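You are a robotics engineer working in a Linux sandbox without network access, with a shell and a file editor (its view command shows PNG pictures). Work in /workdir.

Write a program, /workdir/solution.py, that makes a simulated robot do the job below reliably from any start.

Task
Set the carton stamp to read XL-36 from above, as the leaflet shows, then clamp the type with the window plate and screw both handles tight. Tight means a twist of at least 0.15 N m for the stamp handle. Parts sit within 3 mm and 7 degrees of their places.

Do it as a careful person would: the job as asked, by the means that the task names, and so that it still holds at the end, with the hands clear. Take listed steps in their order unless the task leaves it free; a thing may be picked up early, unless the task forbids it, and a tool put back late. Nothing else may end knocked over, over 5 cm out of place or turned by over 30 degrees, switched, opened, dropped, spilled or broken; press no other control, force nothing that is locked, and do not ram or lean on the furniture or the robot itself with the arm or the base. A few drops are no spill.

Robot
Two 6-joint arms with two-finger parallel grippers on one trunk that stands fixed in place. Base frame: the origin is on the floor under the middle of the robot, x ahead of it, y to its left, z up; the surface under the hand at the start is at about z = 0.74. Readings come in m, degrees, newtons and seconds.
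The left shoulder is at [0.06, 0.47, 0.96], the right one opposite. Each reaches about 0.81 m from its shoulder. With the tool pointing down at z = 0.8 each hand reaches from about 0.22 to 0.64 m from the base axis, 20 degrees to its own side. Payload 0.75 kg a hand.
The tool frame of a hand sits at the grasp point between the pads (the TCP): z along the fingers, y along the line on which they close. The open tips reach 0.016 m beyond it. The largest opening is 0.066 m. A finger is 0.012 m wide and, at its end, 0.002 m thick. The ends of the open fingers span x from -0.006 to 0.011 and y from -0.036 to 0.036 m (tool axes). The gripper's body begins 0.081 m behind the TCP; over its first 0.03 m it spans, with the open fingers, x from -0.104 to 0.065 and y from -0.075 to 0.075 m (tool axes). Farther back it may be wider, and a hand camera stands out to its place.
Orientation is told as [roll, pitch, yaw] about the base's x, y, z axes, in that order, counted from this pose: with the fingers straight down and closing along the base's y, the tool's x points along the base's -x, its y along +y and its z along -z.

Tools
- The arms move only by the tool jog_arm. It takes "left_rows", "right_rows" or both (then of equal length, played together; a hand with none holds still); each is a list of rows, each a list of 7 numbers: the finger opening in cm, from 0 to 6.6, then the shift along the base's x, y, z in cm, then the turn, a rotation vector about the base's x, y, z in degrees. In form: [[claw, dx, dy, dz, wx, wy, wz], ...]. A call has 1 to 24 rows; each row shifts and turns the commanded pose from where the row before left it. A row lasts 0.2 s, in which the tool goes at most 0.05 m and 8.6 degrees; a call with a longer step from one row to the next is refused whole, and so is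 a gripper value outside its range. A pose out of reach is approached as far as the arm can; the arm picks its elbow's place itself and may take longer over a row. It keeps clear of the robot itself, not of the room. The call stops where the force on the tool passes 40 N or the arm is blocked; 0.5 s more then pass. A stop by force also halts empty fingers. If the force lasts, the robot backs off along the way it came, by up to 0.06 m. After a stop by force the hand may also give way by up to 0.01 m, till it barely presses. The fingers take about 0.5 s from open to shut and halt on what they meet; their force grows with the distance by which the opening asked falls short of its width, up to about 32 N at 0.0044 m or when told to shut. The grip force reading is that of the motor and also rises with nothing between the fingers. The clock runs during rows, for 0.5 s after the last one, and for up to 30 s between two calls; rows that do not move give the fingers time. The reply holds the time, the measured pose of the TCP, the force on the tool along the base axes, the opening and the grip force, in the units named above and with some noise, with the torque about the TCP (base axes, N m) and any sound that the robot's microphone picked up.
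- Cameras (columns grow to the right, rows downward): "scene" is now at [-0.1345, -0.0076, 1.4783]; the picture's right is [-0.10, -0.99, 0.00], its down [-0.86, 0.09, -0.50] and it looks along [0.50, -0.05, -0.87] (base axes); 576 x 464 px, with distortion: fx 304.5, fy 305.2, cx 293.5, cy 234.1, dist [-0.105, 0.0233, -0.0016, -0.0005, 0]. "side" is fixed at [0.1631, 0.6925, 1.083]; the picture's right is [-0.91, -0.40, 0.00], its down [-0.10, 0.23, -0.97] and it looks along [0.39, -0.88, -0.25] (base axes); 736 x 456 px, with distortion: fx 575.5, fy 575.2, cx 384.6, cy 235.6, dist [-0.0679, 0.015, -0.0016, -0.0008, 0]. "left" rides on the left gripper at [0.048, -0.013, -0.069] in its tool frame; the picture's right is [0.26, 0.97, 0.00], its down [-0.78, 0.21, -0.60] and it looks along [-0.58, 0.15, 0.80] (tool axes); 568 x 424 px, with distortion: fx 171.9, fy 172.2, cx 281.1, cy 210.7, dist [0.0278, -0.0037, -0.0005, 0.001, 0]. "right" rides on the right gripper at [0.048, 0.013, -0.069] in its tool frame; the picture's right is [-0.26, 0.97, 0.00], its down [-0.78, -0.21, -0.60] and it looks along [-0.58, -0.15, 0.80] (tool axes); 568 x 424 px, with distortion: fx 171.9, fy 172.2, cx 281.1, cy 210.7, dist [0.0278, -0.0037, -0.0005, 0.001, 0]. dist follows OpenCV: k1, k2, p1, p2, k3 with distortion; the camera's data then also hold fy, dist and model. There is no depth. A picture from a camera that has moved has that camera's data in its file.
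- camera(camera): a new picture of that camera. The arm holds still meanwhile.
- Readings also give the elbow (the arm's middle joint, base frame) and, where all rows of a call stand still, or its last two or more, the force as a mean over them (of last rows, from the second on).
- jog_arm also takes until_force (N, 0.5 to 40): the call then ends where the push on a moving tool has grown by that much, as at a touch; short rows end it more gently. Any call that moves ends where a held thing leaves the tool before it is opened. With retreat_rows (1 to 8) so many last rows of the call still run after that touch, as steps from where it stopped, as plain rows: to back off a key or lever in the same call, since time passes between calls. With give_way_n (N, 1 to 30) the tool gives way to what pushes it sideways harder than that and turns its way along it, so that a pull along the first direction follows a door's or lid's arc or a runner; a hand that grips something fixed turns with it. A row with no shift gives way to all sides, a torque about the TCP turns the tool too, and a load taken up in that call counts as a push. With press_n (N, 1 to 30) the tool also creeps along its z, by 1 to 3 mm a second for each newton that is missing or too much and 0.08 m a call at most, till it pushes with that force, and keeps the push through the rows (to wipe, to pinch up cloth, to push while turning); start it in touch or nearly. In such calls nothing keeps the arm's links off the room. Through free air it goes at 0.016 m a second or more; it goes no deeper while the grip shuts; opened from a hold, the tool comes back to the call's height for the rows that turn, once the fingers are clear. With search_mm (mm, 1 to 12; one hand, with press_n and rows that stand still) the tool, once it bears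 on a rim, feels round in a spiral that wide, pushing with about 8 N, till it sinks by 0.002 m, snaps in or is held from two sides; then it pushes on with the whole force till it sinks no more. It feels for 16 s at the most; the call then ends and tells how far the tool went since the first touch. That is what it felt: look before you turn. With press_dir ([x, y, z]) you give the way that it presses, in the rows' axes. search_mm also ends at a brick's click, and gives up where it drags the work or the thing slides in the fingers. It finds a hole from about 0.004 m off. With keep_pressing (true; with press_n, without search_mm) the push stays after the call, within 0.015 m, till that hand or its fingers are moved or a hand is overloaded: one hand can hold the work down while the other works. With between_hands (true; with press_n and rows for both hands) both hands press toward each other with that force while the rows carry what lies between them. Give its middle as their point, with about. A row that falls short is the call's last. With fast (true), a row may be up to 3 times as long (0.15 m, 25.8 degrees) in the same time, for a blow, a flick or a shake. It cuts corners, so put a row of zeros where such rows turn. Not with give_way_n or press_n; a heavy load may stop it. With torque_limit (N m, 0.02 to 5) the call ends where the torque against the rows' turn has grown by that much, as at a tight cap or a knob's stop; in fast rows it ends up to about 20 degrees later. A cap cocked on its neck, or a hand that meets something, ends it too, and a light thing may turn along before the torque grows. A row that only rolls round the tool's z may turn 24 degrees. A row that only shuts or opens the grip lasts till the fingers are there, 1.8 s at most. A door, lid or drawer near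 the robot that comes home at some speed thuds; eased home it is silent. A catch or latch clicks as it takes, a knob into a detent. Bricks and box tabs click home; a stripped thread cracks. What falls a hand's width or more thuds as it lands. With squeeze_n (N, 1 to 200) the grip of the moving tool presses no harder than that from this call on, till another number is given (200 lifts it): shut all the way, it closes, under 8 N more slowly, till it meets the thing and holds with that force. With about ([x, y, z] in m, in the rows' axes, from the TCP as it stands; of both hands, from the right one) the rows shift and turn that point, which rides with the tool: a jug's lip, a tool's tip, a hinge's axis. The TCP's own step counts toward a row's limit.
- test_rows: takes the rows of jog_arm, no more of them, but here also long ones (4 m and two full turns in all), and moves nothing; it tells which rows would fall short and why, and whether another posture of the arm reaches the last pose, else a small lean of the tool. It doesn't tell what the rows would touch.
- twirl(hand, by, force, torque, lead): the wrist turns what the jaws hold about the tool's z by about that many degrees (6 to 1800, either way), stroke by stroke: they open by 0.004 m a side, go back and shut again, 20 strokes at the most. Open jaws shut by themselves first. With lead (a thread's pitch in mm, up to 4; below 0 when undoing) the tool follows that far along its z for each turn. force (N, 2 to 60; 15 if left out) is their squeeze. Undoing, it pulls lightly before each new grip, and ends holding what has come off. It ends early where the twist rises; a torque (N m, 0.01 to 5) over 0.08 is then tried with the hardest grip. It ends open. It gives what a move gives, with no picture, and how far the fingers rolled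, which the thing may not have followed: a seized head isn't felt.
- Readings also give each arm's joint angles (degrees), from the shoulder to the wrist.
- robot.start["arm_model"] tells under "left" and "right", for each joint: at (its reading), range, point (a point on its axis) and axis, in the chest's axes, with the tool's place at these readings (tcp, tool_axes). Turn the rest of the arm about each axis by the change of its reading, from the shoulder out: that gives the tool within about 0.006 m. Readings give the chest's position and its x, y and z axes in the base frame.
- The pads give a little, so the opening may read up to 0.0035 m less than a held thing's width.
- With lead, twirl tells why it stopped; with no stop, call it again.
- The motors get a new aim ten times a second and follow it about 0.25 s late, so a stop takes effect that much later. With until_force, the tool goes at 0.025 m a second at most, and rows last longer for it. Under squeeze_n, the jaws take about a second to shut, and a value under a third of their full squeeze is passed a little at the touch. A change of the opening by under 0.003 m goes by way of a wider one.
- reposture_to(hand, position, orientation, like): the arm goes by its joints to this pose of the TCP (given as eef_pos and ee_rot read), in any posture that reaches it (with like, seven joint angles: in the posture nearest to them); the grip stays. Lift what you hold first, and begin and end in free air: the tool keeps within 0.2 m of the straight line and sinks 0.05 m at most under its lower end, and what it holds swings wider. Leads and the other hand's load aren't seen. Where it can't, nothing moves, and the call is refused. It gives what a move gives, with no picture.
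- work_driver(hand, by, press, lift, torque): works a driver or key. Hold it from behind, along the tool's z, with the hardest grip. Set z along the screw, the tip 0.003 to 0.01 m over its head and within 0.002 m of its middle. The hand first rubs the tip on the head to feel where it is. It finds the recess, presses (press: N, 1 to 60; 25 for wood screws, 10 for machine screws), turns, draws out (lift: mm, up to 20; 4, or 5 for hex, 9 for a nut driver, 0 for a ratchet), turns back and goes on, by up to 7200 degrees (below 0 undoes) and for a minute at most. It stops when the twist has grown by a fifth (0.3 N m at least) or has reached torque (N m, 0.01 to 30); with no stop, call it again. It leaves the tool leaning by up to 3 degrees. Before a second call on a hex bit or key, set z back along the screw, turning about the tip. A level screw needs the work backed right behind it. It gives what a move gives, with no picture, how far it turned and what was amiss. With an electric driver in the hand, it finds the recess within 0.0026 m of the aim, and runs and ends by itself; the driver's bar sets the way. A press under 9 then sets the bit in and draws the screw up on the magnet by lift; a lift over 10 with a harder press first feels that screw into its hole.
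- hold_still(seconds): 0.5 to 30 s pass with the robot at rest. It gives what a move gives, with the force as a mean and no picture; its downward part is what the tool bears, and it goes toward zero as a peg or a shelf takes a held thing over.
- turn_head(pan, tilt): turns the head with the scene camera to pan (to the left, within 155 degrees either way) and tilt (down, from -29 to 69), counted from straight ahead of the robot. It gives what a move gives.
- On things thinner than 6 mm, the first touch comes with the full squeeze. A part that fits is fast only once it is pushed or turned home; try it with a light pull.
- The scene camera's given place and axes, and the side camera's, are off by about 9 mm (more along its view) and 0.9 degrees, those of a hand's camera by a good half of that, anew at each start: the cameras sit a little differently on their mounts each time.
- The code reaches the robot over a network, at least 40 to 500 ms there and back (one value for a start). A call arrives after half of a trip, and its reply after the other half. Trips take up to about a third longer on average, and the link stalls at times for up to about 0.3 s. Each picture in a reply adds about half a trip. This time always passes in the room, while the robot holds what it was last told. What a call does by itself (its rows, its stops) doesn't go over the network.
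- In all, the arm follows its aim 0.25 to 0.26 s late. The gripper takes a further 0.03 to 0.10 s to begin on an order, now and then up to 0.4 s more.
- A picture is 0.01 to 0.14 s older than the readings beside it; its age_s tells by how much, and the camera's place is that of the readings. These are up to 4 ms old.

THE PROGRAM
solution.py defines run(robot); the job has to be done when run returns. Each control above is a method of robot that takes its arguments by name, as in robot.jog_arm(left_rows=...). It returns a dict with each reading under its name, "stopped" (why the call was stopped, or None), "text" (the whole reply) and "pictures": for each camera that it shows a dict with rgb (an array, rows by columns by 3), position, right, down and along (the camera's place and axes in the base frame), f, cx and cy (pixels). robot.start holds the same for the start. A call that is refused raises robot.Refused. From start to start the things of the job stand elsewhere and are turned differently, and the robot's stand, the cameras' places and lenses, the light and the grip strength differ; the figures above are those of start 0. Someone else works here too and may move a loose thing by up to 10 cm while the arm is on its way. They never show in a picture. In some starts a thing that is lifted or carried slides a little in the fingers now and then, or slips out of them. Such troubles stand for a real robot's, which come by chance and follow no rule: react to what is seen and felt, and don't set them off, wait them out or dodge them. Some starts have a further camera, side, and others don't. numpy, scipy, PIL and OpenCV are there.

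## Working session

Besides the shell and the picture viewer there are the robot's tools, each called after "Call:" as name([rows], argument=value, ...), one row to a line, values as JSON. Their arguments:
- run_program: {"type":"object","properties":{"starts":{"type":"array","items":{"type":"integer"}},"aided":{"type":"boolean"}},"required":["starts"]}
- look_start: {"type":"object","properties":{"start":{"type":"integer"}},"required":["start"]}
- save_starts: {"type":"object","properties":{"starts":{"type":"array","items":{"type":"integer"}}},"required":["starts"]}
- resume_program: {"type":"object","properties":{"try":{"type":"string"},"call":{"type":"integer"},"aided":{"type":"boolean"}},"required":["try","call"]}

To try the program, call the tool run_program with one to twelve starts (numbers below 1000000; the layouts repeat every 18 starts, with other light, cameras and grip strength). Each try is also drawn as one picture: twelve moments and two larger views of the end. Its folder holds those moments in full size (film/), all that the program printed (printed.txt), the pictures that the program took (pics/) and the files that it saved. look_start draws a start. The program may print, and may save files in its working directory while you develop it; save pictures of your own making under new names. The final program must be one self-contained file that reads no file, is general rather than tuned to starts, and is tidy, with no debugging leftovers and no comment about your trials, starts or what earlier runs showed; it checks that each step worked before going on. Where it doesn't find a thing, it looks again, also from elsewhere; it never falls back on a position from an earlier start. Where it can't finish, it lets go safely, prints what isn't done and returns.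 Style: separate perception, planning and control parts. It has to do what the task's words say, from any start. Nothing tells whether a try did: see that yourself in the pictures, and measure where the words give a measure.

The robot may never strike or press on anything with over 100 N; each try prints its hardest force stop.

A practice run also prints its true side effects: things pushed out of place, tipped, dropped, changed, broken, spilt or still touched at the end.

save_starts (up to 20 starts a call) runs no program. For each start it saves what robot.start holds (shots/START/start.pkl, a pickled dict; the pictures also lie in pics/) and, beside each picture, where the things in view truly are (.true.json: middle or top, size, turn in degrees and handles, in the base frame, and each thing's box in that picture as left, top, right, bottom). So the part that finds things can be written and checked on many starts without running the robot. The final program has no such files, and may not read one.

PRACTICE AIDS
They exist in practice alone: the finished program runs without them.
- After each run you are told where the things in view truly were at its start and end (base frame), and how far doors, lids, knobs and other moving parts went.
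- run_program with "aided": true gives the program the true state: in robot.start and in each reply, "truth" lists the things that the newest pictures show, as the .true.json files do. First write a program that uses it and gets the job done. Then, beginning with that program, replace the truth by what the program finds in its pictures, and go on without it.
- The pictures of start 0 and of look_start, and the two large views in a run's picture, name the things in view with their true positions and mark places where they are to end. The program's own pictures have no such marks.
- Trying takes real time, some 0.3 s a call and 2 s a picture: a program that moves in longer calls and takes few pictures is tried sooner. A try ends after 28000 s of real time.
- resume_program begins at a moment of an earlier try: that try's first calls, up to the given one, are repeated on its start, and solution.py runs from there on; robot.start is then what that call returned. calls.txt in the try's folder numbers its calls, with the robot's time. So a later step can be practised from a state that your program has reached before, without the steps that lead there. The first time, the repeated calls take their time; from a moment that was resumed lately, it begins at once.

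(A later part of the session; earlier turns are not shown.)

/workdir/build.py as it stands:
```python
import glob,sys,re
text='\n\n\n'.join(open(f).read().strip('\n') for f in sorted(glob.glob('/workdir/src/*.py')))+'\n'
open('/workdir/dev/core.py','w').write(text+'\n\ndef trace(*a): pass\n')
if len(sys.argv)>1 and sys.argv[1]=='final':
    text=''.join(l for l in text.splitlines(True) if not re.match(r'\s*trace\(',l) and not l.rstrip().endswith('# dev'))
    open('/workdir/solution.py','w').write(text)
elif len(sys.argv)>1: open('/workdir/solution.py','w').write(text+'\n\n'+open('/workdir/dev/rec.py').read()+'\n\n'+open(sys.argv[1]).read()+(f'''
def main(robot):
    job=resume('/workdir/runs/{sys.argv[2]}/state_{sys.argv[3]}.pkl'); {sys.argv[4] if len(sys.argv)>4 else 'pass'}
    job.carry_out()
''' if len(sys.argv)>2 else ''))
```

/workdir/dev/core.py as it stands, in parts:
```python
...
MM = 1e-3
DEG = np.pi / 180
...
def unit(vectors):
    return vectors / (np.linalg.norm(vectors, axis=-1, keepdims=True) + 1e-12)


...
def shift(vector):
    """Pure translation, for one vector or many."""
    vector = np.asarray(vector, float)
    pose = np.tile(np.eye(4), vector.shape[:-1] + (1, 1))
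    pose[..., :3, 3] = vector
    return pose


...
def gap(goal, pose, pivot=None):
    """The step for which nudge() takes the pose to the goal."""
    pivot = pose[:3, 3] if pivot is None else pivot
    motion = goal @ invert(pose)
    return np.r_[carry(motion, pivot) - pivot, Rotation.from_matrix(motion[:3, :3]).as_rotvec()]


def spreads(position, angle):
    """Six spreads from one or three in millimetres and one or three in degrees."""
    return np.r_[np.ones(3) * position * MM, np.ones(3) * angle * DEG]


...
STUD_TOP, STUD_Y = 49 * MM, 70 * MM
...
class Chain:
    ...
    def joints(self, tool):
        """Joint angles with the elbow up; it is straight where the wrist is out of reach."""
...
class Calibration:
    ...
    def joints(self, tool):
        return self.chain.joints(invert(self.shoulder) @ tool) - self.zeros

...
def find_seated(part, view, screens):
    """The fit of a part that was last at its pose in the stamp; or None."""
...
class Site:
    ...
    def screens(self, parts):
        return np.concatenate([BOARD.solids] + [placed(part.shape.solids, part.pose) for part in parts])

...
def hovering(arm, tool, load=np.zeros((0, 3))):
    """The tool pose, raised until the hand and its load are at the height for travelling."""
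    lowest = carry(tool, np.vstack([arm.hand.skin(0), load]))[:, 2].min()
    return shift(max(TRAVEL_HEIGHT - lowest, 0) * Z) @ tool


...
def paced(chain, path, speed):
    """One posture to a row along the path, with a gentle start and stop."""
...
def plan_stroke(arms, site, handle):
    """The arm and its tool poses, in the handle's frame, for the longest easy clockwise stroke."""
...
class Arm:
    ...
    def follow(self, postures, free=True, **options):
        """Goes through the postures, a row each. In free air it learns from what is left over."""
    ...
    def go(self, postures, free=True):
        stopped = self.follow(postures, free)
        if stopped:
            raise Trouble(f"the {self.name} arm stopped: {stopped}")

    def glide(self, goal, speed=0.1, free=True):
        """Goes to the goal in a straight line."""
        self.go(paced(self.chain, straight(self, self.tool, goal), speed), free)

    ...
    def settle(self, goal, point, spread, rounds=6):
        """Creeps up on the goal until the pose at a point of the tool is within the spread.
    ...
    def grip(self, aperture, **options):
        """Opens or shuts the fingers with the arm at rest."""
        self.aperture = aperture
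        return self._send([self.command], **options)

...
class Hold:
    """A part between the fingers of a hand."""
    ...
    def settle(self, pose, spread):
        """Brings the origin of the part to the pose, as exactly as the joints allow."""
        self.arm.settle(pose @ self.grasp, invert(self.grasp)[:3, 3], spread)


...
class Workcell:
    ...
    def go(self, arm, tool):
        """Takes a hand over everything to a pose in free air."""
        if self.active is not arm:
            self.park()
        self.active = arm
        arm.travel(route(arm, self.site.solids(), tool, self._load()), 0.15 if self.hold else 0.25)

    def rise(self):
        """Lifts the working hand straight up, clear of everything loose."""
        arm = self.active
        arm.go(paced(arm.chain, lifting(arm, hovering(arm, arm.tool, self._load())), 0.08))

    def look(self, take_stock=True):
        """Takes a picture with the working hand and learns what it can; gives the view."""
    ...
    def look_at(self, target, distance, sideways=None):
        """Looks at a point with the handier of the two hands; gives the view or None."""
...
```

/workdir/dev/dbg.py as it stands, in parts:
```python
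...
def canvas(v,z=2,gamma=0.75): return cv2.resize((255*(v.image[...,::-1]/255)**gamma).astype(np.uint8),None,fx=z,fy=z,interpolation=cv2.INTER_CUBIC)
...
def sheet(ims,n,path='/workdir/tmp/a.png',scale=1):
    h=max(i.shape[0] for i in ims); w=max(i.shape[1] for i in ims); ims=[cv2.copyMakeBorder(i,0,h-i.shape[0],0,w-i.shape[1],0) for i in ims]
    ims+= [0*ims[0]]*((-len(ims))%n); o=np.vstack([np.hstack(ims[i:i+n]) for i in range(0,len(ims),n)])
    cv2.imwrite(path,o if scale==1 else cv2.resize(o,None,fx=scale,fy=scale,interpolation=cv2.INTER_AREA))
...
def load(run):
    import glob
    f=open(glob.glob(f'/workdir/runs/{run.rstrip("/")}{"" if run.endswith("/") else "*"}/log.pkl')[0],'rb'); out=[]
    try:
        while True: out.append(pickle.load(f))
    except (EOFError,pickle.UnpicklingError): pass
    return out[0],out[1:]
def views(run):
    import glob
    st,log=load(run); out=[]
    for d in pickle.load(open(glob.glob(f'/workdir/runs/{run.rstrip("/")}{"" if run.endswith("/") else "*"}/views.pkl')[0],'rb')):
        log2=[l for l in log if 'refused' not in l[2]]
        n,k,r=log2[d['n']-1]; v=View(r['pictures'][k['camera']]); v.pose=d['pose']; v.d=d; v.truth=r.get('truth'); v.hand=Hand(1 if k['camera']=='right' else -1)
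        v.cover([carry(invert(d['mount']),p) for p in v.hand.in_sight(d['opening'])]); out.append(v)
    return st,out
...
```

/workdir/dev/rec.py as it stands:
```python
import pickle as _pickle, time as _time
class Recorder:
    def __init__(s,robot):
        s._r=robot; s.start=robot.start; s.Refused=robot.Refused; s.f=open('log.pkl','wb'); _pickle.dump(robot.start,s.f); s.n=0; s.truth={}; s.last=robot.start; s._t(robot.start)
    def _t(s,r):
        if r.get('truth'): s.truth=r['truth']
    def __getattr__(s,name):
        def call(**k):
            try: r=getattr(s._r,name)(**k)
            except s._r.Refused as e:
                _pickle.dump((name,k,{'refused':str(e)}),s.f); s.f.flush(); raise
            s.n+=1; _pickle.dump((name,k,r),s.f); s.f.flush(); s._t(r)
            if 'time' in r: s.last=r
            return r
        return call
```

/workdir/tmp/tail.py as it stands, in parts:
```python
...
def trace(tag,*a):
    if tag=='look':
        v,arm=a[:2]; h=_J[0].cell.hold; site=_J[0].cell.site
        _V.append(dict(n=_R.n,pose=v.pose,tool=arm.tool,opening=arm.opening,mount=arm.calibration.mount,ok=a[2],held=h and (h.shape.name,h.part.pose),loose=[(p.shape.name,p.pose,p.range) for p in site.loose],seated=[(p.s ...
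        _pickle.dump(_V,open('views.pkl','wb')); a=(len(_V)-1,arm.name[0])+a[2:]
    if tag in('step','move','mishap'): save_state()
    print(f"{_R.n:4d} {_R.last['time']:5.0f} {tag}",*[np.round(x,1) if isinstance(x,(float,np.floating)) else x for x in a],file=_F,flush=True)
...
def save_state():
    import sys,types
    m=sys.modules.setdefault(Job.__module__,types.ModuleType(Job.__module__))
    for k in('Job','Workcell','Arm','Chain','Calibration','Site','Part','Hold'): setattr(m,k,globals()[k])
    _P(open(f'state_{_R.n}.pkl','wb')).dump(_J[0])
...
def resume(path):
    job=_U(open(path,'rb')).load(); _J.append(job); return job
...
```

```bash
cd /workdir; python - <<'E'
import sys; sys.path.insert(0,'/workdir/dev')
from dbg import *
st,log=load('021')
p=np.array(st['right_eef_pos']); c=p.copy()
for i,(n,k,r) in enumerate(log):
    if n=='jog_arm':
        R=np.array(k['right_rows']); c=c+R[:,1:4].sum(0)/100
        print(i+1,len(R),'T' if 'torque_limit' in k else ' ',R[-1,0].round(1),(c*1000).round(1),((r['right_eef_pos']-c)*1000).round(1),r['right_joint angles'],round(r['time']))
E
```

```text
1 24   4.4 [ 517.6 -190.5  887.5] [  1.1  -0.8 -11.7] [32.2, 42.1, 0.0, 60.9, -2.5, 77.3, -41.0] 494
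2 18   4.4 [ 514.7 -189.2  830.8] [ 0.9 -0.4  2.2] [32.2, 44.6, 0.0, 64.7, -1.7, 71.0, -150.5] 499
4 5   4.4 [ 517.1 -189.1  833.4] [-1.1 -1.9 -0.9] [32.2, 44.6, 0.0, 64.7, -2.2, 71.1, -149.8] 501
5 4   4.4 [ 517.7 -187.2  834. ] [-0.3 -1.8  0.6] [32.2, 44.7, 0.0, 64.2, -1.9, 71.3, -150.3] 503
6 4   4.4 [ 516.8 -188.9  833.1] [ 0.5 -0.2  1.3] [32.2, 44.7, 0.0, 64.2, -1.9, 71.3, -150.3] 504
7 1   0.0 [ 516.8 -188.9  833.1] [ 0.7 -1.3  1.3] [32.2, 44.8, 0.0, 64.1, -2.0, 71.5, -150.3] 506
8 24 T 0.0 [ 525.7 -188.2  843.2] [-2.2 -1.1 -9.5] [32.0, 46.5, 0.0, 60.9, -2.2, 73.5, 18.0] 514
9 22 T 0.0 [ 517.6 -191.3  839.2] [ 0.4 -0.9 -5.9] [31.9, 44.6, 0.0, 64.6, -1.8, 71.0, 164.2] 519
10 1   4.4 [ 517.6 -191.3  839.2] [-1.4 -1.3 -5.7] [31.9, 44.6, 0.0, 64.6, -1.8, 71.5, 164.7] 520
12 24   4.4 [ 524.1 -186.9  829.7] [-0.5 -2.4 -1. ] [32.1, 47.1, 0.0, 60.8, -2.5, 73.2, -3.6] 526
13 22   4.4 [ 517.4 -190.   839.3] [ -3.5  -0.7 -10. ] [32.4, 44.9, 0.0, 64.9, -2.1, 71.2, -149.9] 532
14 1   0.0 [ 517.4 -190.   839.3] [-3.5 -0.1 -9.7] [32.4, 44.8, 0.0, 64.9, -2.1, 71.0, -149.9] 533
15 24 T 0.0 [ 527.4 -187.7  844.7] [ -1.5  -1.2 -15.4] [31.9, 47.2, 0.0, 60.6, -2.1, 72.9, 17.7] 542
16 22 T 0.0 [ 519.4 -190.8  840.6] [ -3.9  -3.8 -11.7] [31.7, 45.1, 0.0, 64.7, -1.5, 71.6, 164.1] 547
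17 1   4.4 [ 519.4 -190.8  840.6] [ -2.1  -1.8 -11.6] [31.8, 45.0, 0.0, 64.7, -1.5, 70.8, 164.2] 549
19 24   4.4 [ 525.8 -186.3  831.1] [-1.  -1.9 -0.8] [32.0, 47.0, 0.0, 60.7, -2.3, 73.0, -4.0] 555
20 22   4.4 [ 519.1 -189.4  840.7] [ -1.6  -0.7 -11. ] [32.1, 45.1, 0.0, 64.5, -2.0, 70.7, -150.1] 560
21 1   0.0 [ 519.1 -189.4  840.7] [ -1.7  -0.9 -10.8] [32.1, 45.1, 0.0, 64.5, -2.0, 70.7, -150.1] 561
22 24 T 0.0 [ 526.7 -187.5  845.1] [ -5.8  -2.1 -15.6] [32.1, 46.9, 0.0, 61.2, -2.2, 73.6, 18.2] 570
23 22 T 0.0 [ 518.6 -190.5  841. ] [ -2.4  -1.7 -11.8] [31.9, 44.9, 0.0, 64.9, -1.5, 70.8, 164.2] 575
24 1   4.4 [ 518.6 -190.5  841. ] [ -3.2  -2.1 -11.7] [31.9, 44.9, 0.0, 64.9, -1.5, 71.1, 164.2] 576
26 24   4.4 [ 525.1 -186.1  831.5] [-1.4 -1.6 -3. ] [32.2, 47.0, 0.0, 60.9, -2.4, 72.8, -3.6] 582
27 22   4.4 [ 518.4 -189.2  841.1] [ -2.8  -0.5 -12.7] [32.2, 45.0, 0.0, 64.9, -1.7, 70.5, -150.1] 588
28 1   0.0 [ 518.4 -189.2  841.1] [ -2.8  -1.4 -12.5] [32.1, 44.9, 0.0, 64.9, -1.7, 70.6, -150.3] 589
29 24 T 0.0 [ 528.2 -187.9  845.7] [ -7.   -1.8 -17.2] [32.1, 46.9, 0.0, 61.3, -2.4, 73.2, 18.2] 596
30 22 T 0.0 [ 520.2 -191.   841.6] [ -2.6  -1.2 -13.5] [31.9, 45.4, 0.0, 64.2, -1.9, 71.2, 163.8] 602
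31 1   4.4 [ 520.2 -191.   841.6] [ -2.8  -1.6 -14.4] [31.9, 45.4, 0.0, 64.4, -2.0, 71.0, 164.4] 603
33 24   4.4 [ 525.7 -185.2  832.1] [-0.9 -2.2 -3.3] [32.1, 47.0, 0.0, 60.9, -2.3, 72.5, -3.7] 609
34 22   4.4 [ 519.1 -188.2  841.7] [ -3.5  -0.8 -14.7] [32.3, 45.1, 0.0, 65.0, -1.8, 70.3, -150.4] 614
35 1   0.0 [ 519.1 -188.2  841.7] [ -3.4  -2.5 -14.3] [32.1, 45.1, 0.0, 65.0, -1.8, 70.5, -150.5] 616
36 24 T 0.0 [ 528.7 -188.6  845.1] [ -5.3  -1.1 -18. ] [32.1, 46.8, 0.0, 61.7, -2.7, 72.2, 18.3] 622
37 22 T 0.0 [ 520.6 -191.6  841. ] [ -4.   -1.9 -14.4] [31.9, 45.1, 0.0, 65.1, -2.1, 70.5, 164.2] 627
38 1   4.4 [ 520.6 -191.6  841. ] [ -4.8  -2.5 -14.1] [31.9, 45.0, 0.0, 65.1, -2.1, 70.8, 164.5] 628
40 24   4.4 [ 526.2 -185.9  831.3] [-2.  -2.1 -4. ] [32.2, 47.0, 0.0, 61.3, -2.5, 72.2, -3.3] 634
41 22   4.4 [ 519.6 -188.9  840.9] [ -5.   -2.2 -14.2] [32.2, 44.9, 0.0, 65.4, -1.8, 70.3, -150.2] 640
42 1   0.0 [ 519.6 -188.9  840.9] [ -5.  -2. -14.] [32.2, 44.9, 0.0, 65.4, -1.9, 70.3, -150.2] 641
43 24 T 0.0 [ 528.4 -188.6  842.5] [ -4.   -1.3 -16.2] [32.1, 47.0, 0.0, 61.6, -2.8, 72.1, 18.6] 649
44 22 T 0.0 [ 520.4 -191.7  838.4] [ -4.   -2.6 -12.6] [31.9, 45.2, 0.0, 65.0, -2.1, 70.7, 164.5] 655
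45 1   4.4 [ 520.4 -191.7  838.4] [ -3.6  -2.4 -12.8] [31.9, 45.2, 0.0, 65.1, -2.2, 70.5, 164.6] 656
47 24   4.4 [ 525.9 -186.   828.7] [-2.8 -1.6 -4.9] [32.3, 47.2, 0.0, 61.6, -2.5, 71.9, -3.2] 662
48 22   4.4 [ 519.3 -189.   838.3] [ -5.4  -1.7 -14.6] [32.3, 45.1, 0.0, 65.7, -2.1, 69.8, -150.0] 668
49 1   0.0 [ 519.3 -189.   838.3] [ -6.1  -2.1 -14.6] [32.3, 45.1, 0.0, 65.6, -1.9, 70.1, -150.1] 669
50 24 T 0.0 [ 528.5 -189.1  840.4] [ -4.3  -0.5 -17.2] [32.1, 47.2, 0.0, 61.8, -2.7, 71.7, 18.4] 675
51 22 T 0.0 [ 520.4 -192.2  836.3] [ -5.4  -2.6 -13.6] [31.8, 45.3, 0.0, 65.6, -1.9, 70.3, 164.4] 682
52 1   4.4 [ 520.4 -192.2  836.3] [ -5.1  -2.9 -13.5] [31.8, 45.2, 0.0, 65.6, -2.0, 70.2, 164.5] 683
54 24   4.4 [ 525.9 -186.5  826.7] [-2.6 -1.5 -5.5] [32.2, 47.4, 0.0, 61.7, -2.5, 71.5, -3.5] 690
55 22   4.4 [ 519.4 -189.4  836.3] [ -4.7  -2.2 -17. ] [32.2, 45.6, 0.0, 65.6, -1.9, 69.6, -149.8] 695
56 1   0.0 [ 519.4 -189.4  836.3] [ -6.2  -1.9 -16.7] [32.2, 45.6, 0.0, 65.5, -1.9, 70.0, -149.9] 696
57 24 T 0.0 [ 528.6 -188.5  841.5] [ -8.9  -2.3 -23.1] [32.2, 47.2, 0.0, 62.8, -2.6, 71.4, 18.2] 705
58 22 T 0.0 [ 520.6 -191.6  837.4] [ -6.7  -3.2 -20.2] [32.0, 45.9, 0.0, 65.4, -2.1, 70.3, 164.1] 712
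59 1   4.4 [ 520.6 -191.6  837.4] [ -5.4  -2.4 -18.6] [32.0, 45.7, 0.0, 65.4, -2.1, 69.9, 164.5] 713
61 24   4.4 [ 526.1 -185.8  827.7] [-4.3 -2.3 -6.6] [32.2, 47.2, 0.0, 62.3, -2.4, 71.3, -3.7] 719
62 22   4.4 [ 519.5 -188.8  837.4] [ -5.7  -1.8 -17. ] [32.3, 45.4, 0.0, 65.9, -2.0, 69.4, -150.0] 724
63 1   0.0 [ 519.5 -188.8  837.4] [ -5.5  -3.4 -17. ] [32.1, 45.3, 0.0, 65.9, -1.9, 69.5, -150.2] 725
64 24 T 0.0 [ 528.9 -189.   840.2] [-14.1  -1.9 -19.7] [32.3, 45.7, 0.0, 65.2, -2.0, 70.0, -125.1] 728
65 1   4.4 [ 528.9 -189.   840.2] [-14.5  -1.6 -19.6] [32.3, 45.7, 0.0, 65.2, -1.9, 70.0, -125.6] 729
```

```bash
cd /workdir
python - <<'E'
import sys; sys.path.insert(0,'/workdir/dev')
from dbg import *
st,V=views('021')
a=cv2.imread('/workdir/runs/021_start2/film.png'); print(a.shape)
import glob; print(sorted(glob.glob('/workdir/runs/021_start2/film/*')))
st2,V2=views('018')
ims=[canvas(V[0],1.3),canvas(V[-1],1.3),canvas(V2[3],1.3)]
s=cv2.imread('/workdir/start0/pics/000_side.png'); ims.append(cv2.resize(s[150:380,200:560],None,fx=2,fy=2,interpolation=cv2.INTER_CUBIC))
sheet(ims,2)
E
```

```text
(1000, 1280, 3)
['/workdir/runs/021_start2/film/00_488s.png', '/workdir/runs/021_start2/film/01_514s.png', '/workdir/runs/021_start2/film/02_514s.png', '/workdir/runs/021_start2/film/03_542s.png', '/workdir/runs/021_start2/film/04_575s.png', '/workdir/runs/021_start2/film/05_609s.png', '/workdir/runs/021_start2/film/06_609s.png', '/workdir/runs/021_start2/film/07_641s.png', '/workdir/runs/021_start2/film/08_675s.png', '/workdir/runs/021_start2/film/09_712s.png', '/workdir/runs/021_start2/film/10_712s.png', '/workdir/runs/021_start2/film/11_729s.png']
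```

View /workdir/tmp/a.png

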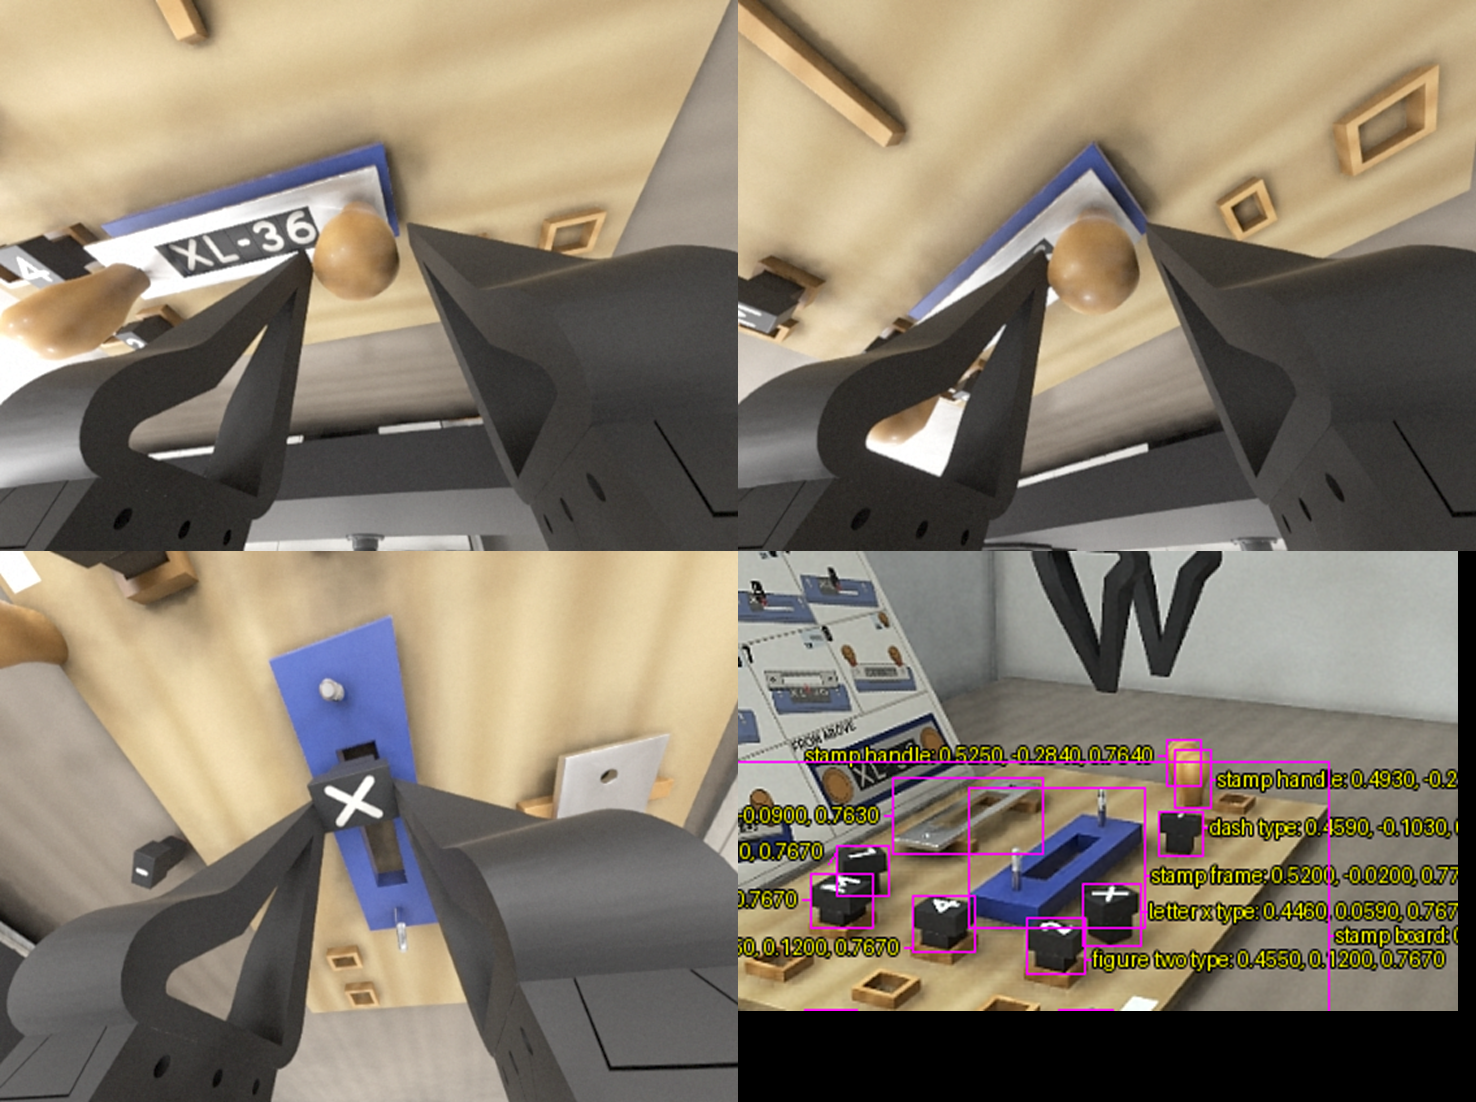

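```bash
cd /workdir; cat > dev/s0.py <<'E'
def truth_of(robot,y):
    for t in robot.truth:
        if t['name']=='stamp handle' and abs(t['centre'][1]-y)<.02: return t['yaw'],t['foot_top_z'][0]
def truth_n(robot,n):
    for t in robot.truth:
        if t['name']==n: return t['centre'],t['yaw'],t['tilt']
E
cat > dev/s1.py <<'E'
def main(robot):
    job=resume('/workdir/runs/019_start2/state_109.pkl'); cell=job.cell
    cell.look_at(np.array([.245,0,.10]),0.19,-X)
    for h,y in zip(job.handles,(STUD_Y,-STUD_Y)):
        h.pose=shift([0,y,0.0428])
        arm,stroke=plan_stroke(cell.arms,cell.site,h)
        trace('plan',arm.name,len(stroke)*5,np.arccos(-stroke[0][2,2])/DEG)
        arm.aperture=44*MM
        cell.go(arm,hovering(arm,h.pose@stroke[0])); cell.look(False)
        arm.glide(h.pose@stroke[0],0.04); arm.settle(h.pose@stroke[0],Hold.PADS,spreads(1,1.5),2)
        left=int(4.7*72)
        while left>0:
            arm.grip(0)
            n=min(len(stroke),left+1); left-=n-1; drop=np.linspace(0,(n-1)*5/360*MM,n)
            tools=shift(-drop[:,None]*Z)@h.pose@stroke[:n]
            stopped=arm.follow(paced(arm.chain,arm.calibration.joints(tools),0.2),free=False)
            r=arm.reply
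            trace('stroke',n*5-5,arm.opening/MM,stopped,np.array(r[arm.name+'_torque'])*100,gap(arm.tool,tools[-1])/spreads(1,1))
            arm.grip(44*MM)
            h.pose=shift(-drop[-1]*Z)@h.pose
            cell.look(False); trace('truth',truth_of(robot,y-.12),h.pose[2,3]/MM,truth_n(robot,'stamp frame'))
            if left>0:
                arm.go(paced(arm.chain,arm.calibration.joints(h.pose@stroke[:n][::-1]),0.2))
                trace('back',gap(arm.tool,h.pose@stroke[0])/spreads(1,1),arm.bias/DEG)
        cell.rise()
    for s in (-X,X,-X+Y,-X-Y):
        v=cell.look_at(.045*Z,.13,unit(s))
        if v:
            for h in job.handles: find_seated(h,v,cell.site.screens([p for p in cell.site.seated if p is not h]))
    save_state()
E
cat dev/t.py dev/s0.py dev/s1.py > tmp/tail.py; python build.py tmp/tail.py
```

```text
(no output)
```

Call:
resume_program(try="019_start2", call=242, aided=true)

```text
start 2: the program ran to its end; ended at 853 s after 127 calls; force stops 0; side effects: none; picture: runs/022_start2/film.png
truly, at the start (base frame, m): letter x type middle [0.389, -0.068, 0.767], turned 73.0 degrees; letter l type middle [0.415, -0.145, 0.767], turned 13.0 degrees; dash type middle [0.357, -0.116, 0.756], turned -45.0 degrees; figure three type middle [0.658, 0.15, 0.756], turned 171.0 degrees; figure six type middle [0.385, 0.15, 0.756], turned -85.0 degrees; window plate middle [0.64, -0.19, 0.763], turned -90.0 degrees; stamp handle middle [0.383, 0.009, 0.775], turned 72.0 degrees; stamp handle middle [0.393, -0.235, 0.775], turned -10.0 degrees; figure two type middle [0.455, 0.02, 0.767], turned -90.0 degrees; figure four type middle [0.535, 0.02, 0.767], turned -90.0 degrees; letter m type middle [0.615, 0.02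, 0.767], turned -90.0 degrees; stamp frame middle [0.52, -0.12, 0.775], turned -90.0 degrees; stamp board middle [0.54, -0.12, 0.75], turned -90.0 degrees
truly, at the end (base frame, m): letter x type middle [0.519, -0.085, 0.767], turned -90.0 degrees; letter l type middle [0.519, -0.105, 0.767], turned -90.0 degrees; dash type middle [0.519, -0.12, 0.767], turned 90.0 degrees; figure three type middle [0.519, -0.136, 0.767], turned -90.0 degrees; figure six type middle [0.519, -0.156, 0.767], turned -90.0 degrees; window plate middle [0.519, -0.12, 0.785], turned -90.0 degrees; stamp handle middle [0.519, -0.191, 0.814], turned -170.0 degrees; stamp handle middle [0.519, -0.051, 0.814], turned 94.0 degrees; stamp frame middle [0.519, -0.121, 0.775], turned -90.0 degrees; stamp board middle [0.54, -0.12, 0.75], turned -90.0 degrees; figure four type middle [0.536, 0.02, 0.767], turned -90.0 degrees; figure two type middle [0.456, 0.02, 0.767], turned -90.0 degrees; letter m type middle [0.616, 0.02, 0.767], turned -90.0 degrees; stamp leaflet middle [0.819, -0.119, 0.873], turned -91.0 degrees
calls 127 sim 852.5 real 308 mishaps []
```

```bash
cd /workdir; grep -v " look " runs/022_start2/trace.txt | cut -c1-200; python - <<'E'
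import sys; sys.path.insert(0,'/workdir/dev')
from dbg import *
st,V=views('022')
sheet([canvas(V[0],2.4,1.3)],1)
E
```

```text
   2   491 plan right 140 30.0
  10   513 stroke 135 30.5 None [ -2.  28. -15.] [ 0.2 -0.2 -0.5 -0.2  0.3 -0.8]
  12   514 truth (-141.0, 0.794) 42.4 ([0.52, -0.12, 0.775], -90.0, 0)
  13   520 back [-0.3 -0.3  1.7  0.1  0.3  0.2] [-0.1  0.1 -0.2 -0.   0.3  0.2]
  15   527 stroke 135 30.0 None [-15.  32. -13.] [ 0.8 -0.3  1.5 -0.1  0.1 -0.8]
  17   528 truth (82.0, 0.793) 42.0 ([0.52, -0.12, 0.775], -90.0, 0)
  18   534 back [ 0.2  0.7  1.8  0.  -0.   0.1] [-0.1 -0.1  0.4  0.  -0.1  0. ]
  20   540 stroke 135 30.7 None [-13.  22.  -6.] [ 1.5 -0.6  1.8 -0.1  0.  -0.3]
  22   541 truth (-53.0, 0.793) 41.7 ([0.52, -0.12, 0.775], -90.0, 0)
  23   547 back [ 0.3  0.1  0.  -0.1 -0.3 -0.1] [-0.2  0.1  0.2  0.2  0.2 -0. ]
  25   554 stroke 135 30.0 None [ 31. -22.  15.] [ 0.8 -0.3 -0.2 -0.   0.2 -0.3]
  27   555 truth (171.0, 0.793) 41.3 ([0.52, -0.12, 0.775], -90.0, 0)
  28   561 back [-0.3  0.8 -0.3  0.   0.1 -0.1] [-0.2  0.   0.2  0.1  0.2 -0.1]
  30   568 stroke 135 30.7 None [18. -4. -2.] [ 1.5 -0.5 -0.3  0.2  0.5 -1. ]
  32   569 truth (36.0, 0.792) 40.9 ([0.52, -0.12, 0.775], -90.0, 0)
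  33   575 back [ 0.9 -0.7 -2.7  0.  -0.  -0. ] [-0.1 -0.2  0.2  0.1  0.4  0. ]
  35   581 stroke 135 30.0 None [ -9.  20. -14.] [-0.7  0.  -2.9 -0.2  0.5 -0.8]
  37   582 truth (-100.0, 0.792) 40.6 ([0.519, -0.12, 0.775], -90.0, 0)
  38   588 back [-0.2 -0.2  1.2 -0.1  0.   0.2] [-0.1 -0.2  0.4  0.2  0.1 -0. ]
  40   594 stroke 135 30.7 None [ -9. -10.  -1.] [-0.1 -0.1  0.9 -0.2  0.4 -0.6]
  42   596 truth (124.0, 0.791) 40.2 ([0.52, -0.12, 0.775], -90.0, 0)
  43   602 back [-0.5 -0.4 -1.3  0.   0.1 -0.1] [-0.1  0.  -0.1  0.1  0.4  0.2]
  45   608 stroke 135 30.0 None [27. -1. 13.] [-1.2 -0.  -1.6 -0.4  0.6 -0.7]
  47   609 truth (-11.0, 0.791) 39.8 ([0.519, -0.12, 0.775], -90.0, 0)
  48   616 back [-0.2  0.8 -0.7  0.   0.   0. ] [-0.2 -0.2  0.1  0.1  0.4  0.1]
  50   623 stroke 135 30.7 None [ 32. -29.  18.] [-0.6 -0.  -1.7 -0.2  0.6 -0.8]
  52   624 truth (-149.0, 0.791) 39.4 ([0.519, -0.12, 0.775], -90.0, 0)
  53   631 back [-0.5 -0.   0.7 -0.   0.1 -0.2] [-0.2  0.1 -0.2  0.1  0.5  0. ]
  55   637 stroke 135 30.0 None [ 25. -31.  20.] [-0.6  0.4  0.6 -0.1  0.5 -0.7]
  57   638 truth (77.0, 0.79) 39.0 ([0.519, -0.119, 0.775], -90.0, 0)
  58   645 back [ 0.9  0.1 -0.5  0.1 -0.  -0.1] [-0.2 -0.2  0.2  0.1  0.4 -0.1]
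  60   652 stroke 135 30.5 None [ 29. -32.  17.] [-1.2  0.5 -1.7 -0.   0.6 -0.4]
  62   653 truth (-60.0, 0.79) 38.7 ([0.519, -0.119, 0.775], -89.0, 0)
  63   660 back [-0.2 -0.5  1.5 -0.   0.1  0.1] [-0.1 -0.1  0.2  0.1  0.2 -0.1]
  65   666 stroke 135 30.0 None [ -1.   5. -10.] [-0.8  0.4  1.3 -0.   0.4 -0.7]
  67   668 truth (167.0, 0.79) 38.3 ([0.519, -0.119, 0.775], -89.0, 0)
  68   673 back [ 0.1 -0.7  1.9 -0.1 -0.1  0.2] [-0.1  0.   0.2  0.2  0.  -0.1]
  70   678 stroke 70 30.5 None [-5. 26. -4.] [-0.9 -0.1  1.6 -0.1  0.1 -0.4]
  72   679 truth (95.0, 0.789) 38.1 ([0.52, -0.119, 0.775], -89.0, 0)
  73   682 plan right 320 0.0
  81   706 stroke 315 30.0 None [-19.  24.   5.] [-0.1 -0.1 -0.4  0.1  0.1  0.6]
  83   708 truth (120.0, 0.793) 41.9 ([0.52, -0.119, 0.775], -90.0, 0)
  85   719 back [-0.6 -0.5 -1.7  0.1 -0.1 -0.1] [ 0.  -0.  -0.1  0.   0.3 -0. ]
  88   731 stroke 315 30.7 None [-2. 37.  3.] [-1.3 -0.9 -1.2 -0.   0.2  0.3]
  90   732 truth (167.0, 0.792) 41.0 ([0.519, -0.12, 0.775], -90.0, 0)
  92   744 back [-1.   0.8 -1.   0.3  0.2 -0.3] [ 0.  -0.  -0.3 -0.2  0.5 -0.1]
  95   756 stroke 315 30.0 None [-15.  19.   9.] [-1.  -0.7 -0.8 -0.2  0.3  0.7]
  97   757 truth (-148.0, 0.791) 40.2 ([0.519, -0.12, 0.775], -90.0, 0)
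  99   769 back [-1.6  0.5 -0.6 -0.1 -0.1  0. ] [-0.1  0.1 -0.6 -0.1  0.7 -0.3]
 102   781 stroke 315 30.7 None [27.  0.  3.] [-1.6 -1.  -0.9 -0.1  0.3  0.4]
 104   782 truth (-101.0, 0.79) 39.3 ([0.519, -0.12, 0.775], -90.0, 0)
 106   794 back [-0.6  0.3 -1.3 -0.1 -0.   0.1] [-0.2  0.1 -0.7 -0.1  0.8 -0.3]
 109   806 stroke 315 30.0 None [-23.  22.   6.] [-0.9  0.  -1.3  0.1  0.1  0.8]
 111   808 truth (-57.0, 0.789) 38.4 ([0.519, -0.12, 0.775], -90.0, 0)
 113   819 back [ 0.1 -1.4 -1.4 -0.1 -0.2 -0. ] [-0.1  0.2 -1.   0.   1.  -0.3]
 115   826 stroke 115 30.5 None [-13.   8.   2.] [-1.5 -1.1 -2.3 -0.4  0.3  0.1]
 117   827 truth (-170.0, 0.789) 38.1 ([0.519, -0.121, 0.775], -90.0, 0)
 120   832 seated handle 0.86/30 [-0.7 70.1 37.5] [0.2 0.8 0.1]
 120   832 seated handle 0.66/38 [ -0.4 -71.6  36.8] [-0.5 -0.1 -0.1]
 122   838 seated handle 0.88/62 [-1.1 69.6 39.2] [ 1.3  0.7 -0.1]
 122   838 seated handle 0.67/57 [ -0.2 -70.7  37.7] [-0.3 -1.5  0.2]
 125   848 seated handle 0.60/37 [-0.2 69.2 38.7] [-0.4 -2.8 -0.1]
 125   848 seated handle 0.95/44 [ -1.3 -72.   37.7] [-0.3  0.3 -0.1]
 127   852 seated handle 0.90/33 [-0.7 70.9 37.1] [ 0.  -1.   0.1]
 127   852 seated handle 0.56/62 [ -1.4 -70.8  37.3] [ 0.1  1.1 -0.1]
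```

View /workdir/tmp/a.png

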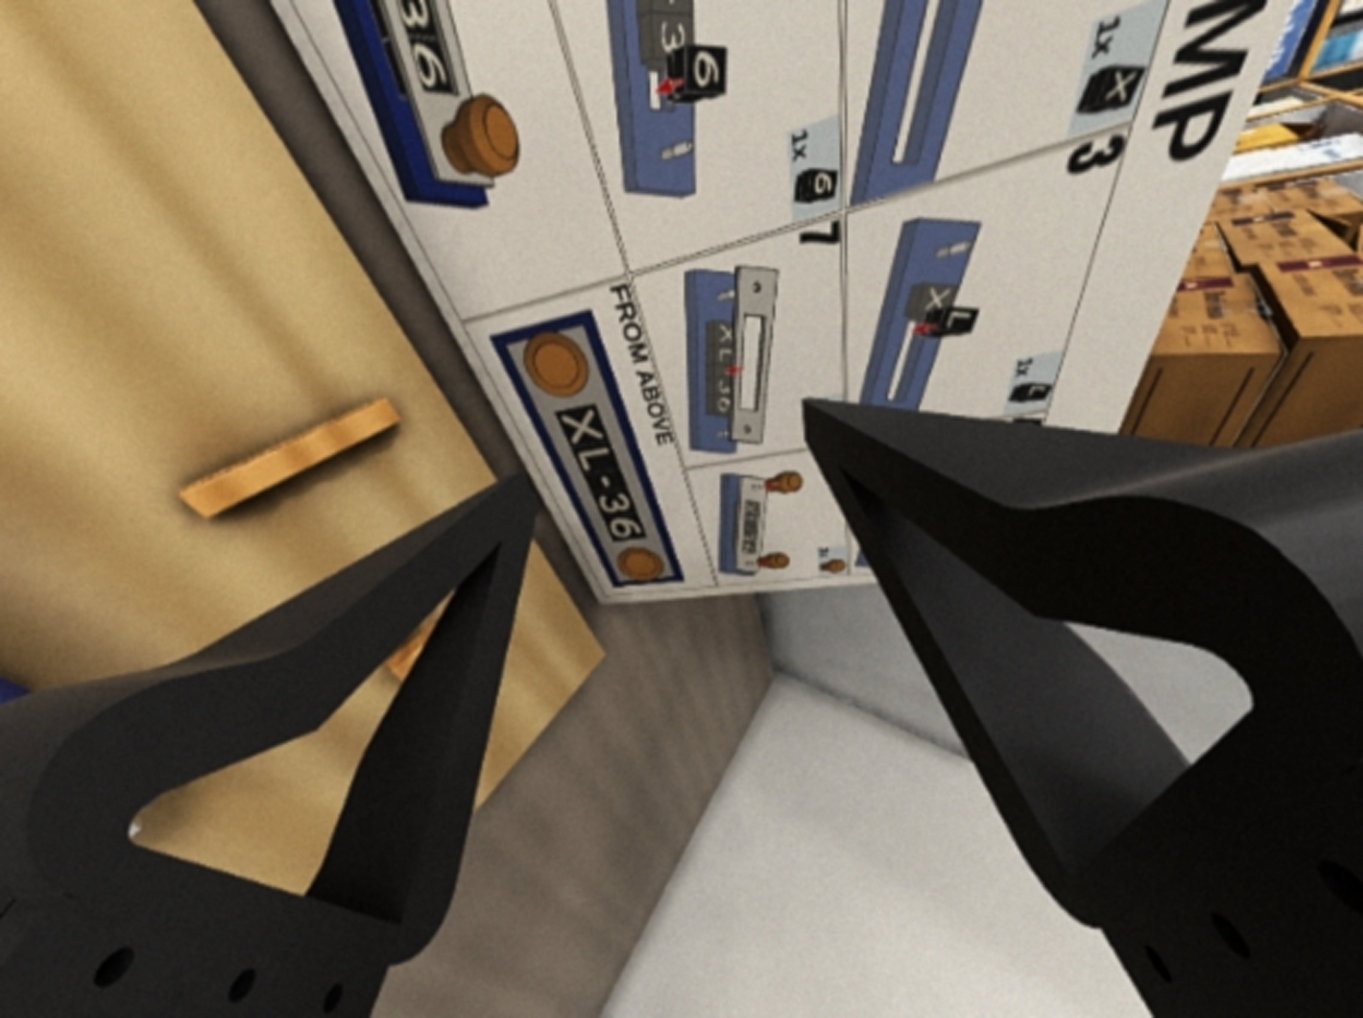

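```bash
cd /workdir
cat > dev/s2.py <<'E'
def main(robot):
    job=resume('/workdir/runs/022_start2/state_127.pkl'); cell=job.cell
    cell.active.adrift=True
    plans=[plan_stroke(cell.arms,cell.site,h) for h in job.handles]
    stops=[0,0]
    for k in range(7):
      for i,(h,y) in enumerate(zip(job.handles,(STUD_Y,-STUD_Y))):
        arm,stroke=plans[i]; m=len(stroke)//2; stroke=stroke[m-12:m+13]
        arm.aperture=44*MM
        cell.go(arm,hovering(arm,h.pose@stroke[0]))
        arm.glide(h.pose@stroke[0],0.04); arm.settle(h.pose@stroke[0],Hold.PADS,spreads(1,1.5),2)
        arm.grip(0); t0=arm.tool
        P=arm.calibration.joints(h.pose@stroke); s=np.linspace(0,24,41); P=np.array([np.interp(s,np.arange(25),j) for j in P.T]).T
        stopped=arm.follow(P,free=False,torque_limit=0.12); r=arm.reply
        trace('stroke',i,gap(arm.tool,t0)[5]/DEG,stopped and stopped[:50],np.array(r[arm.name+'_torque'])*100,[l for l in r['text'].splitlines() if 'sound' in l or 'hear' in l])
        arm.grip(44*MM); cell.rise()
        cell.look(False); trace('truth',truth_of(robot,y-.12),truth_n(robot,'stamp frame'),truth_n(robot,'window plate'))
        stops[i]+=bool(stopped); save_state()
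      if min(stops)>=2: break
E
cat dev/t.py dev/s0.py dev/s2.py > tmp/tail.py; python build.py tmp/tail.py
```

```text
(no output)
```

Call:
resume_program(try="022_start2", call=369, aided=true)

```text
start 2: the program ran to its end; ended at 1241 s after 132 calls; force stops 0; side effects: none; picture: runs/023_start2/film.png
truly, at the start (base frame, m): letter x type middle [0.389, -0.068, 0.767], turned 73.0 degrees; letter l type middle [0.415, -0.145, 0.767], turned 13.0 degrees; dash type middle [0.357, -0.116, 0.756], turned -45.0 degrees; figure three type middle [0.658, 0.15, 0.756], turned 171.0 degrees; figure six type middle [0.385, 0.15, 0.756], turned -85.0 degrees; window plate middle [0.64, -0.19, 0.763], turned -90.0 degrees; stamp handle middle [0.383, 0.009, 0.775], turned 72.0 degrees; stamp handle middle [0.393, -0.235, 0.775], turned -10.0 degrees; figure two type middle [0.455, 0.02, 0.767], turned -90.0 degrees; figure four type middle [0.535, 0.02, 0.767], turned -90.0 degrees; letter m type middle [0.615, 0.02, 0.767], turned -90.0 degrees; stamp frame middle [0.52, -0.12, 0.775], turned -90.0 degrees; stamp board middle [0.54, -0.12, 0.75], turned -90.0 degrees
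truly, at the end (base frame, m): letter x type middle [0.514, -0.087, 0.767], turned -98.0 degrees; letter l type middle [0.511, -0.107, 0.767], turned -98.0 degrees; dash type middle [0.509, -0.122, 0.767], turned 82.0 degrees; figure three type middle [0.507, -0.138, 0.767], turned -98.0 degrees; figure six type middle [0.504, -0.158, 0.767], turned -98.0 degrees; window plate middle [0.509, -0.122, 0.785], turned -98.0 degrees; stamp handle middle [0.498, -0.192, 0.812], turned -32.0 degrees; stamp handle middle [0.519, -0.053, 0.812], turned 160.0 degrees; stamp frame middle [0.509, -0.123, 0.775], turned -98.0 degrees; stamp board middle [0.541, -0.119, 0.75], turned -90.0 degrees; figure four type middle [0.536, 0.021, 0.767], turned -90.0 degrees; figure two type middle [0.456, 0.021, 0.767], turned -90.0 degrees; letter m type middle [0.616, 0.021, 0.767], turned -90.0 degrees; stamp leaflet middle [0.819, -0.119, 0.873], turned -91.0 degrees
calls 132 sim 1240.7 real 666 mishaps []
```

```bash
cd /workdir; grep -v " look " runs/023_start2/trace.txt | cut -c1-200; cat runs/023_start2/printed.txt | tail -5 | cut -c1-300
```

```text
   7   880 stroke 0 -120.9 None [ 27. -30.  18.] []
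  10   883 truth (-17.0, 0.789) ([0.519, -0.12, 0.775], -90.0, 0) ([0.52, -0.12, 0.785], -90.0, 0)
  15   904 stroke 1 -120.1 None [ 22. -15.  -4.] []
  18   907 truth (67.0, 0.789) ([0.519, -0.12, 0.775], -90.0, 0) ([0.52, -0.12, 0.785], -90.0, 0)
  24   934 stroke 0 -120.5 None [ 15. -28.  15.] []
  27   937 truth (-127.0, 0.789) ([0.519, -0.12, 0.775], -90.0, 0) ([0.52, -0.12, 0.785], -90.0, 0)
  33   964 stroke 1 -120.0 None [ -2. -27.   8.] []
  36   966 truth (-54.0, 0.788) ([0.518, -0.12, 0.775], -91.0, 0) ([0.519, -0.12, 0.785], -91.0, 0)
  44   993 stroke 0 -120.4 None [ 27. -19.  17.] []
  47   996 truth (113.0, 0.788) ([0.517, -0.12, 0.775], -91.0, 0) ([0.518, -0.12, 0.785], -91.0, 0)
  52  1019 stroke 1 -120.0 None [-11.  26.   7.] []
  55  1022 truth (-174.0, 0.788) ([0.518, -0.12, 0.775], -91.0, 0) ([0.519, -0.12, 0.785], -91.0, 0)
  62  1050 stroke 0 -120.0 None [29.  9.  8.] []
  65  1053 truth (-6.0, 0.788) ([0.518, -0.12, 0.775], -91.0, 0) ([0.519, -0.12, 0.785], -91.0, 0)
  71  1076 stroke 1 -119.9 None [ 33. -30.   3.] []
  74  1079 truth (65.0, 0.788) ([0.519, -0.12, 0.775], -91.0, 0) ([0.519, -0.119, 0.785], -91.0, 0)
  80  1105 stroke 0 -119.7 None [32.  0. 18.] []
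  83  1108 truth (-125.0, 0.788) ([0.519, -0.12, 0.775], -91.0, 0) ([0.519, -0.119, 0.785], -91.0, 0)
  90  1132 stroke 1 -90.9 stopped in row 11 (right hand): the torque grew by [ 20. -26. -15.] []
  93  1135 truth (-23.0, 0.787) ([0.518, -0.119, 0.775], -91.0, 0) ([0.519, -0.119, 0.785], -91.0, 0)
  99  1161 stroke 0 -119.5 None [-19.  24.  -8.] []
 102  1164 truth (169.0, 0.788) ([0.518, -0.119, 0.775], -92.0, 0) ([0.519, -0.119, 0.785], -92.0, 0)
 108  1189 stroke 1 -120.3 None [-8. 21.  6.] []
 111  1192 truth (-26.0, 0.788) ([0.517, -0.119, 0.775], -92.0, 0) ([0.518, -0.119, 0.785], -92.0, 0)
 119  1215 stroke 0 -71.0 stopped in row 3 (right hand): the torque grew by  [-24.   0. -16.] []
 122  1218 truth (166.0, 0.788) ([0.517, -0.119, 0.775], -92.0, 0) ([0.517, -0.119, 0.785], -92.0, 0)
 129  1238 stroke 1 -74.8 stopped in row 5 (right hand): the held thing left [ 23. -17.  -4.] []
 132  1241 truth (-32.0, 0.788) ([0.509, -0.123, 0.775], -98.0, 0) ([0.509, -0.122, 0.785], -98.0, 0)
calls 132 sim 1240.7 real 666 mishaps []
```

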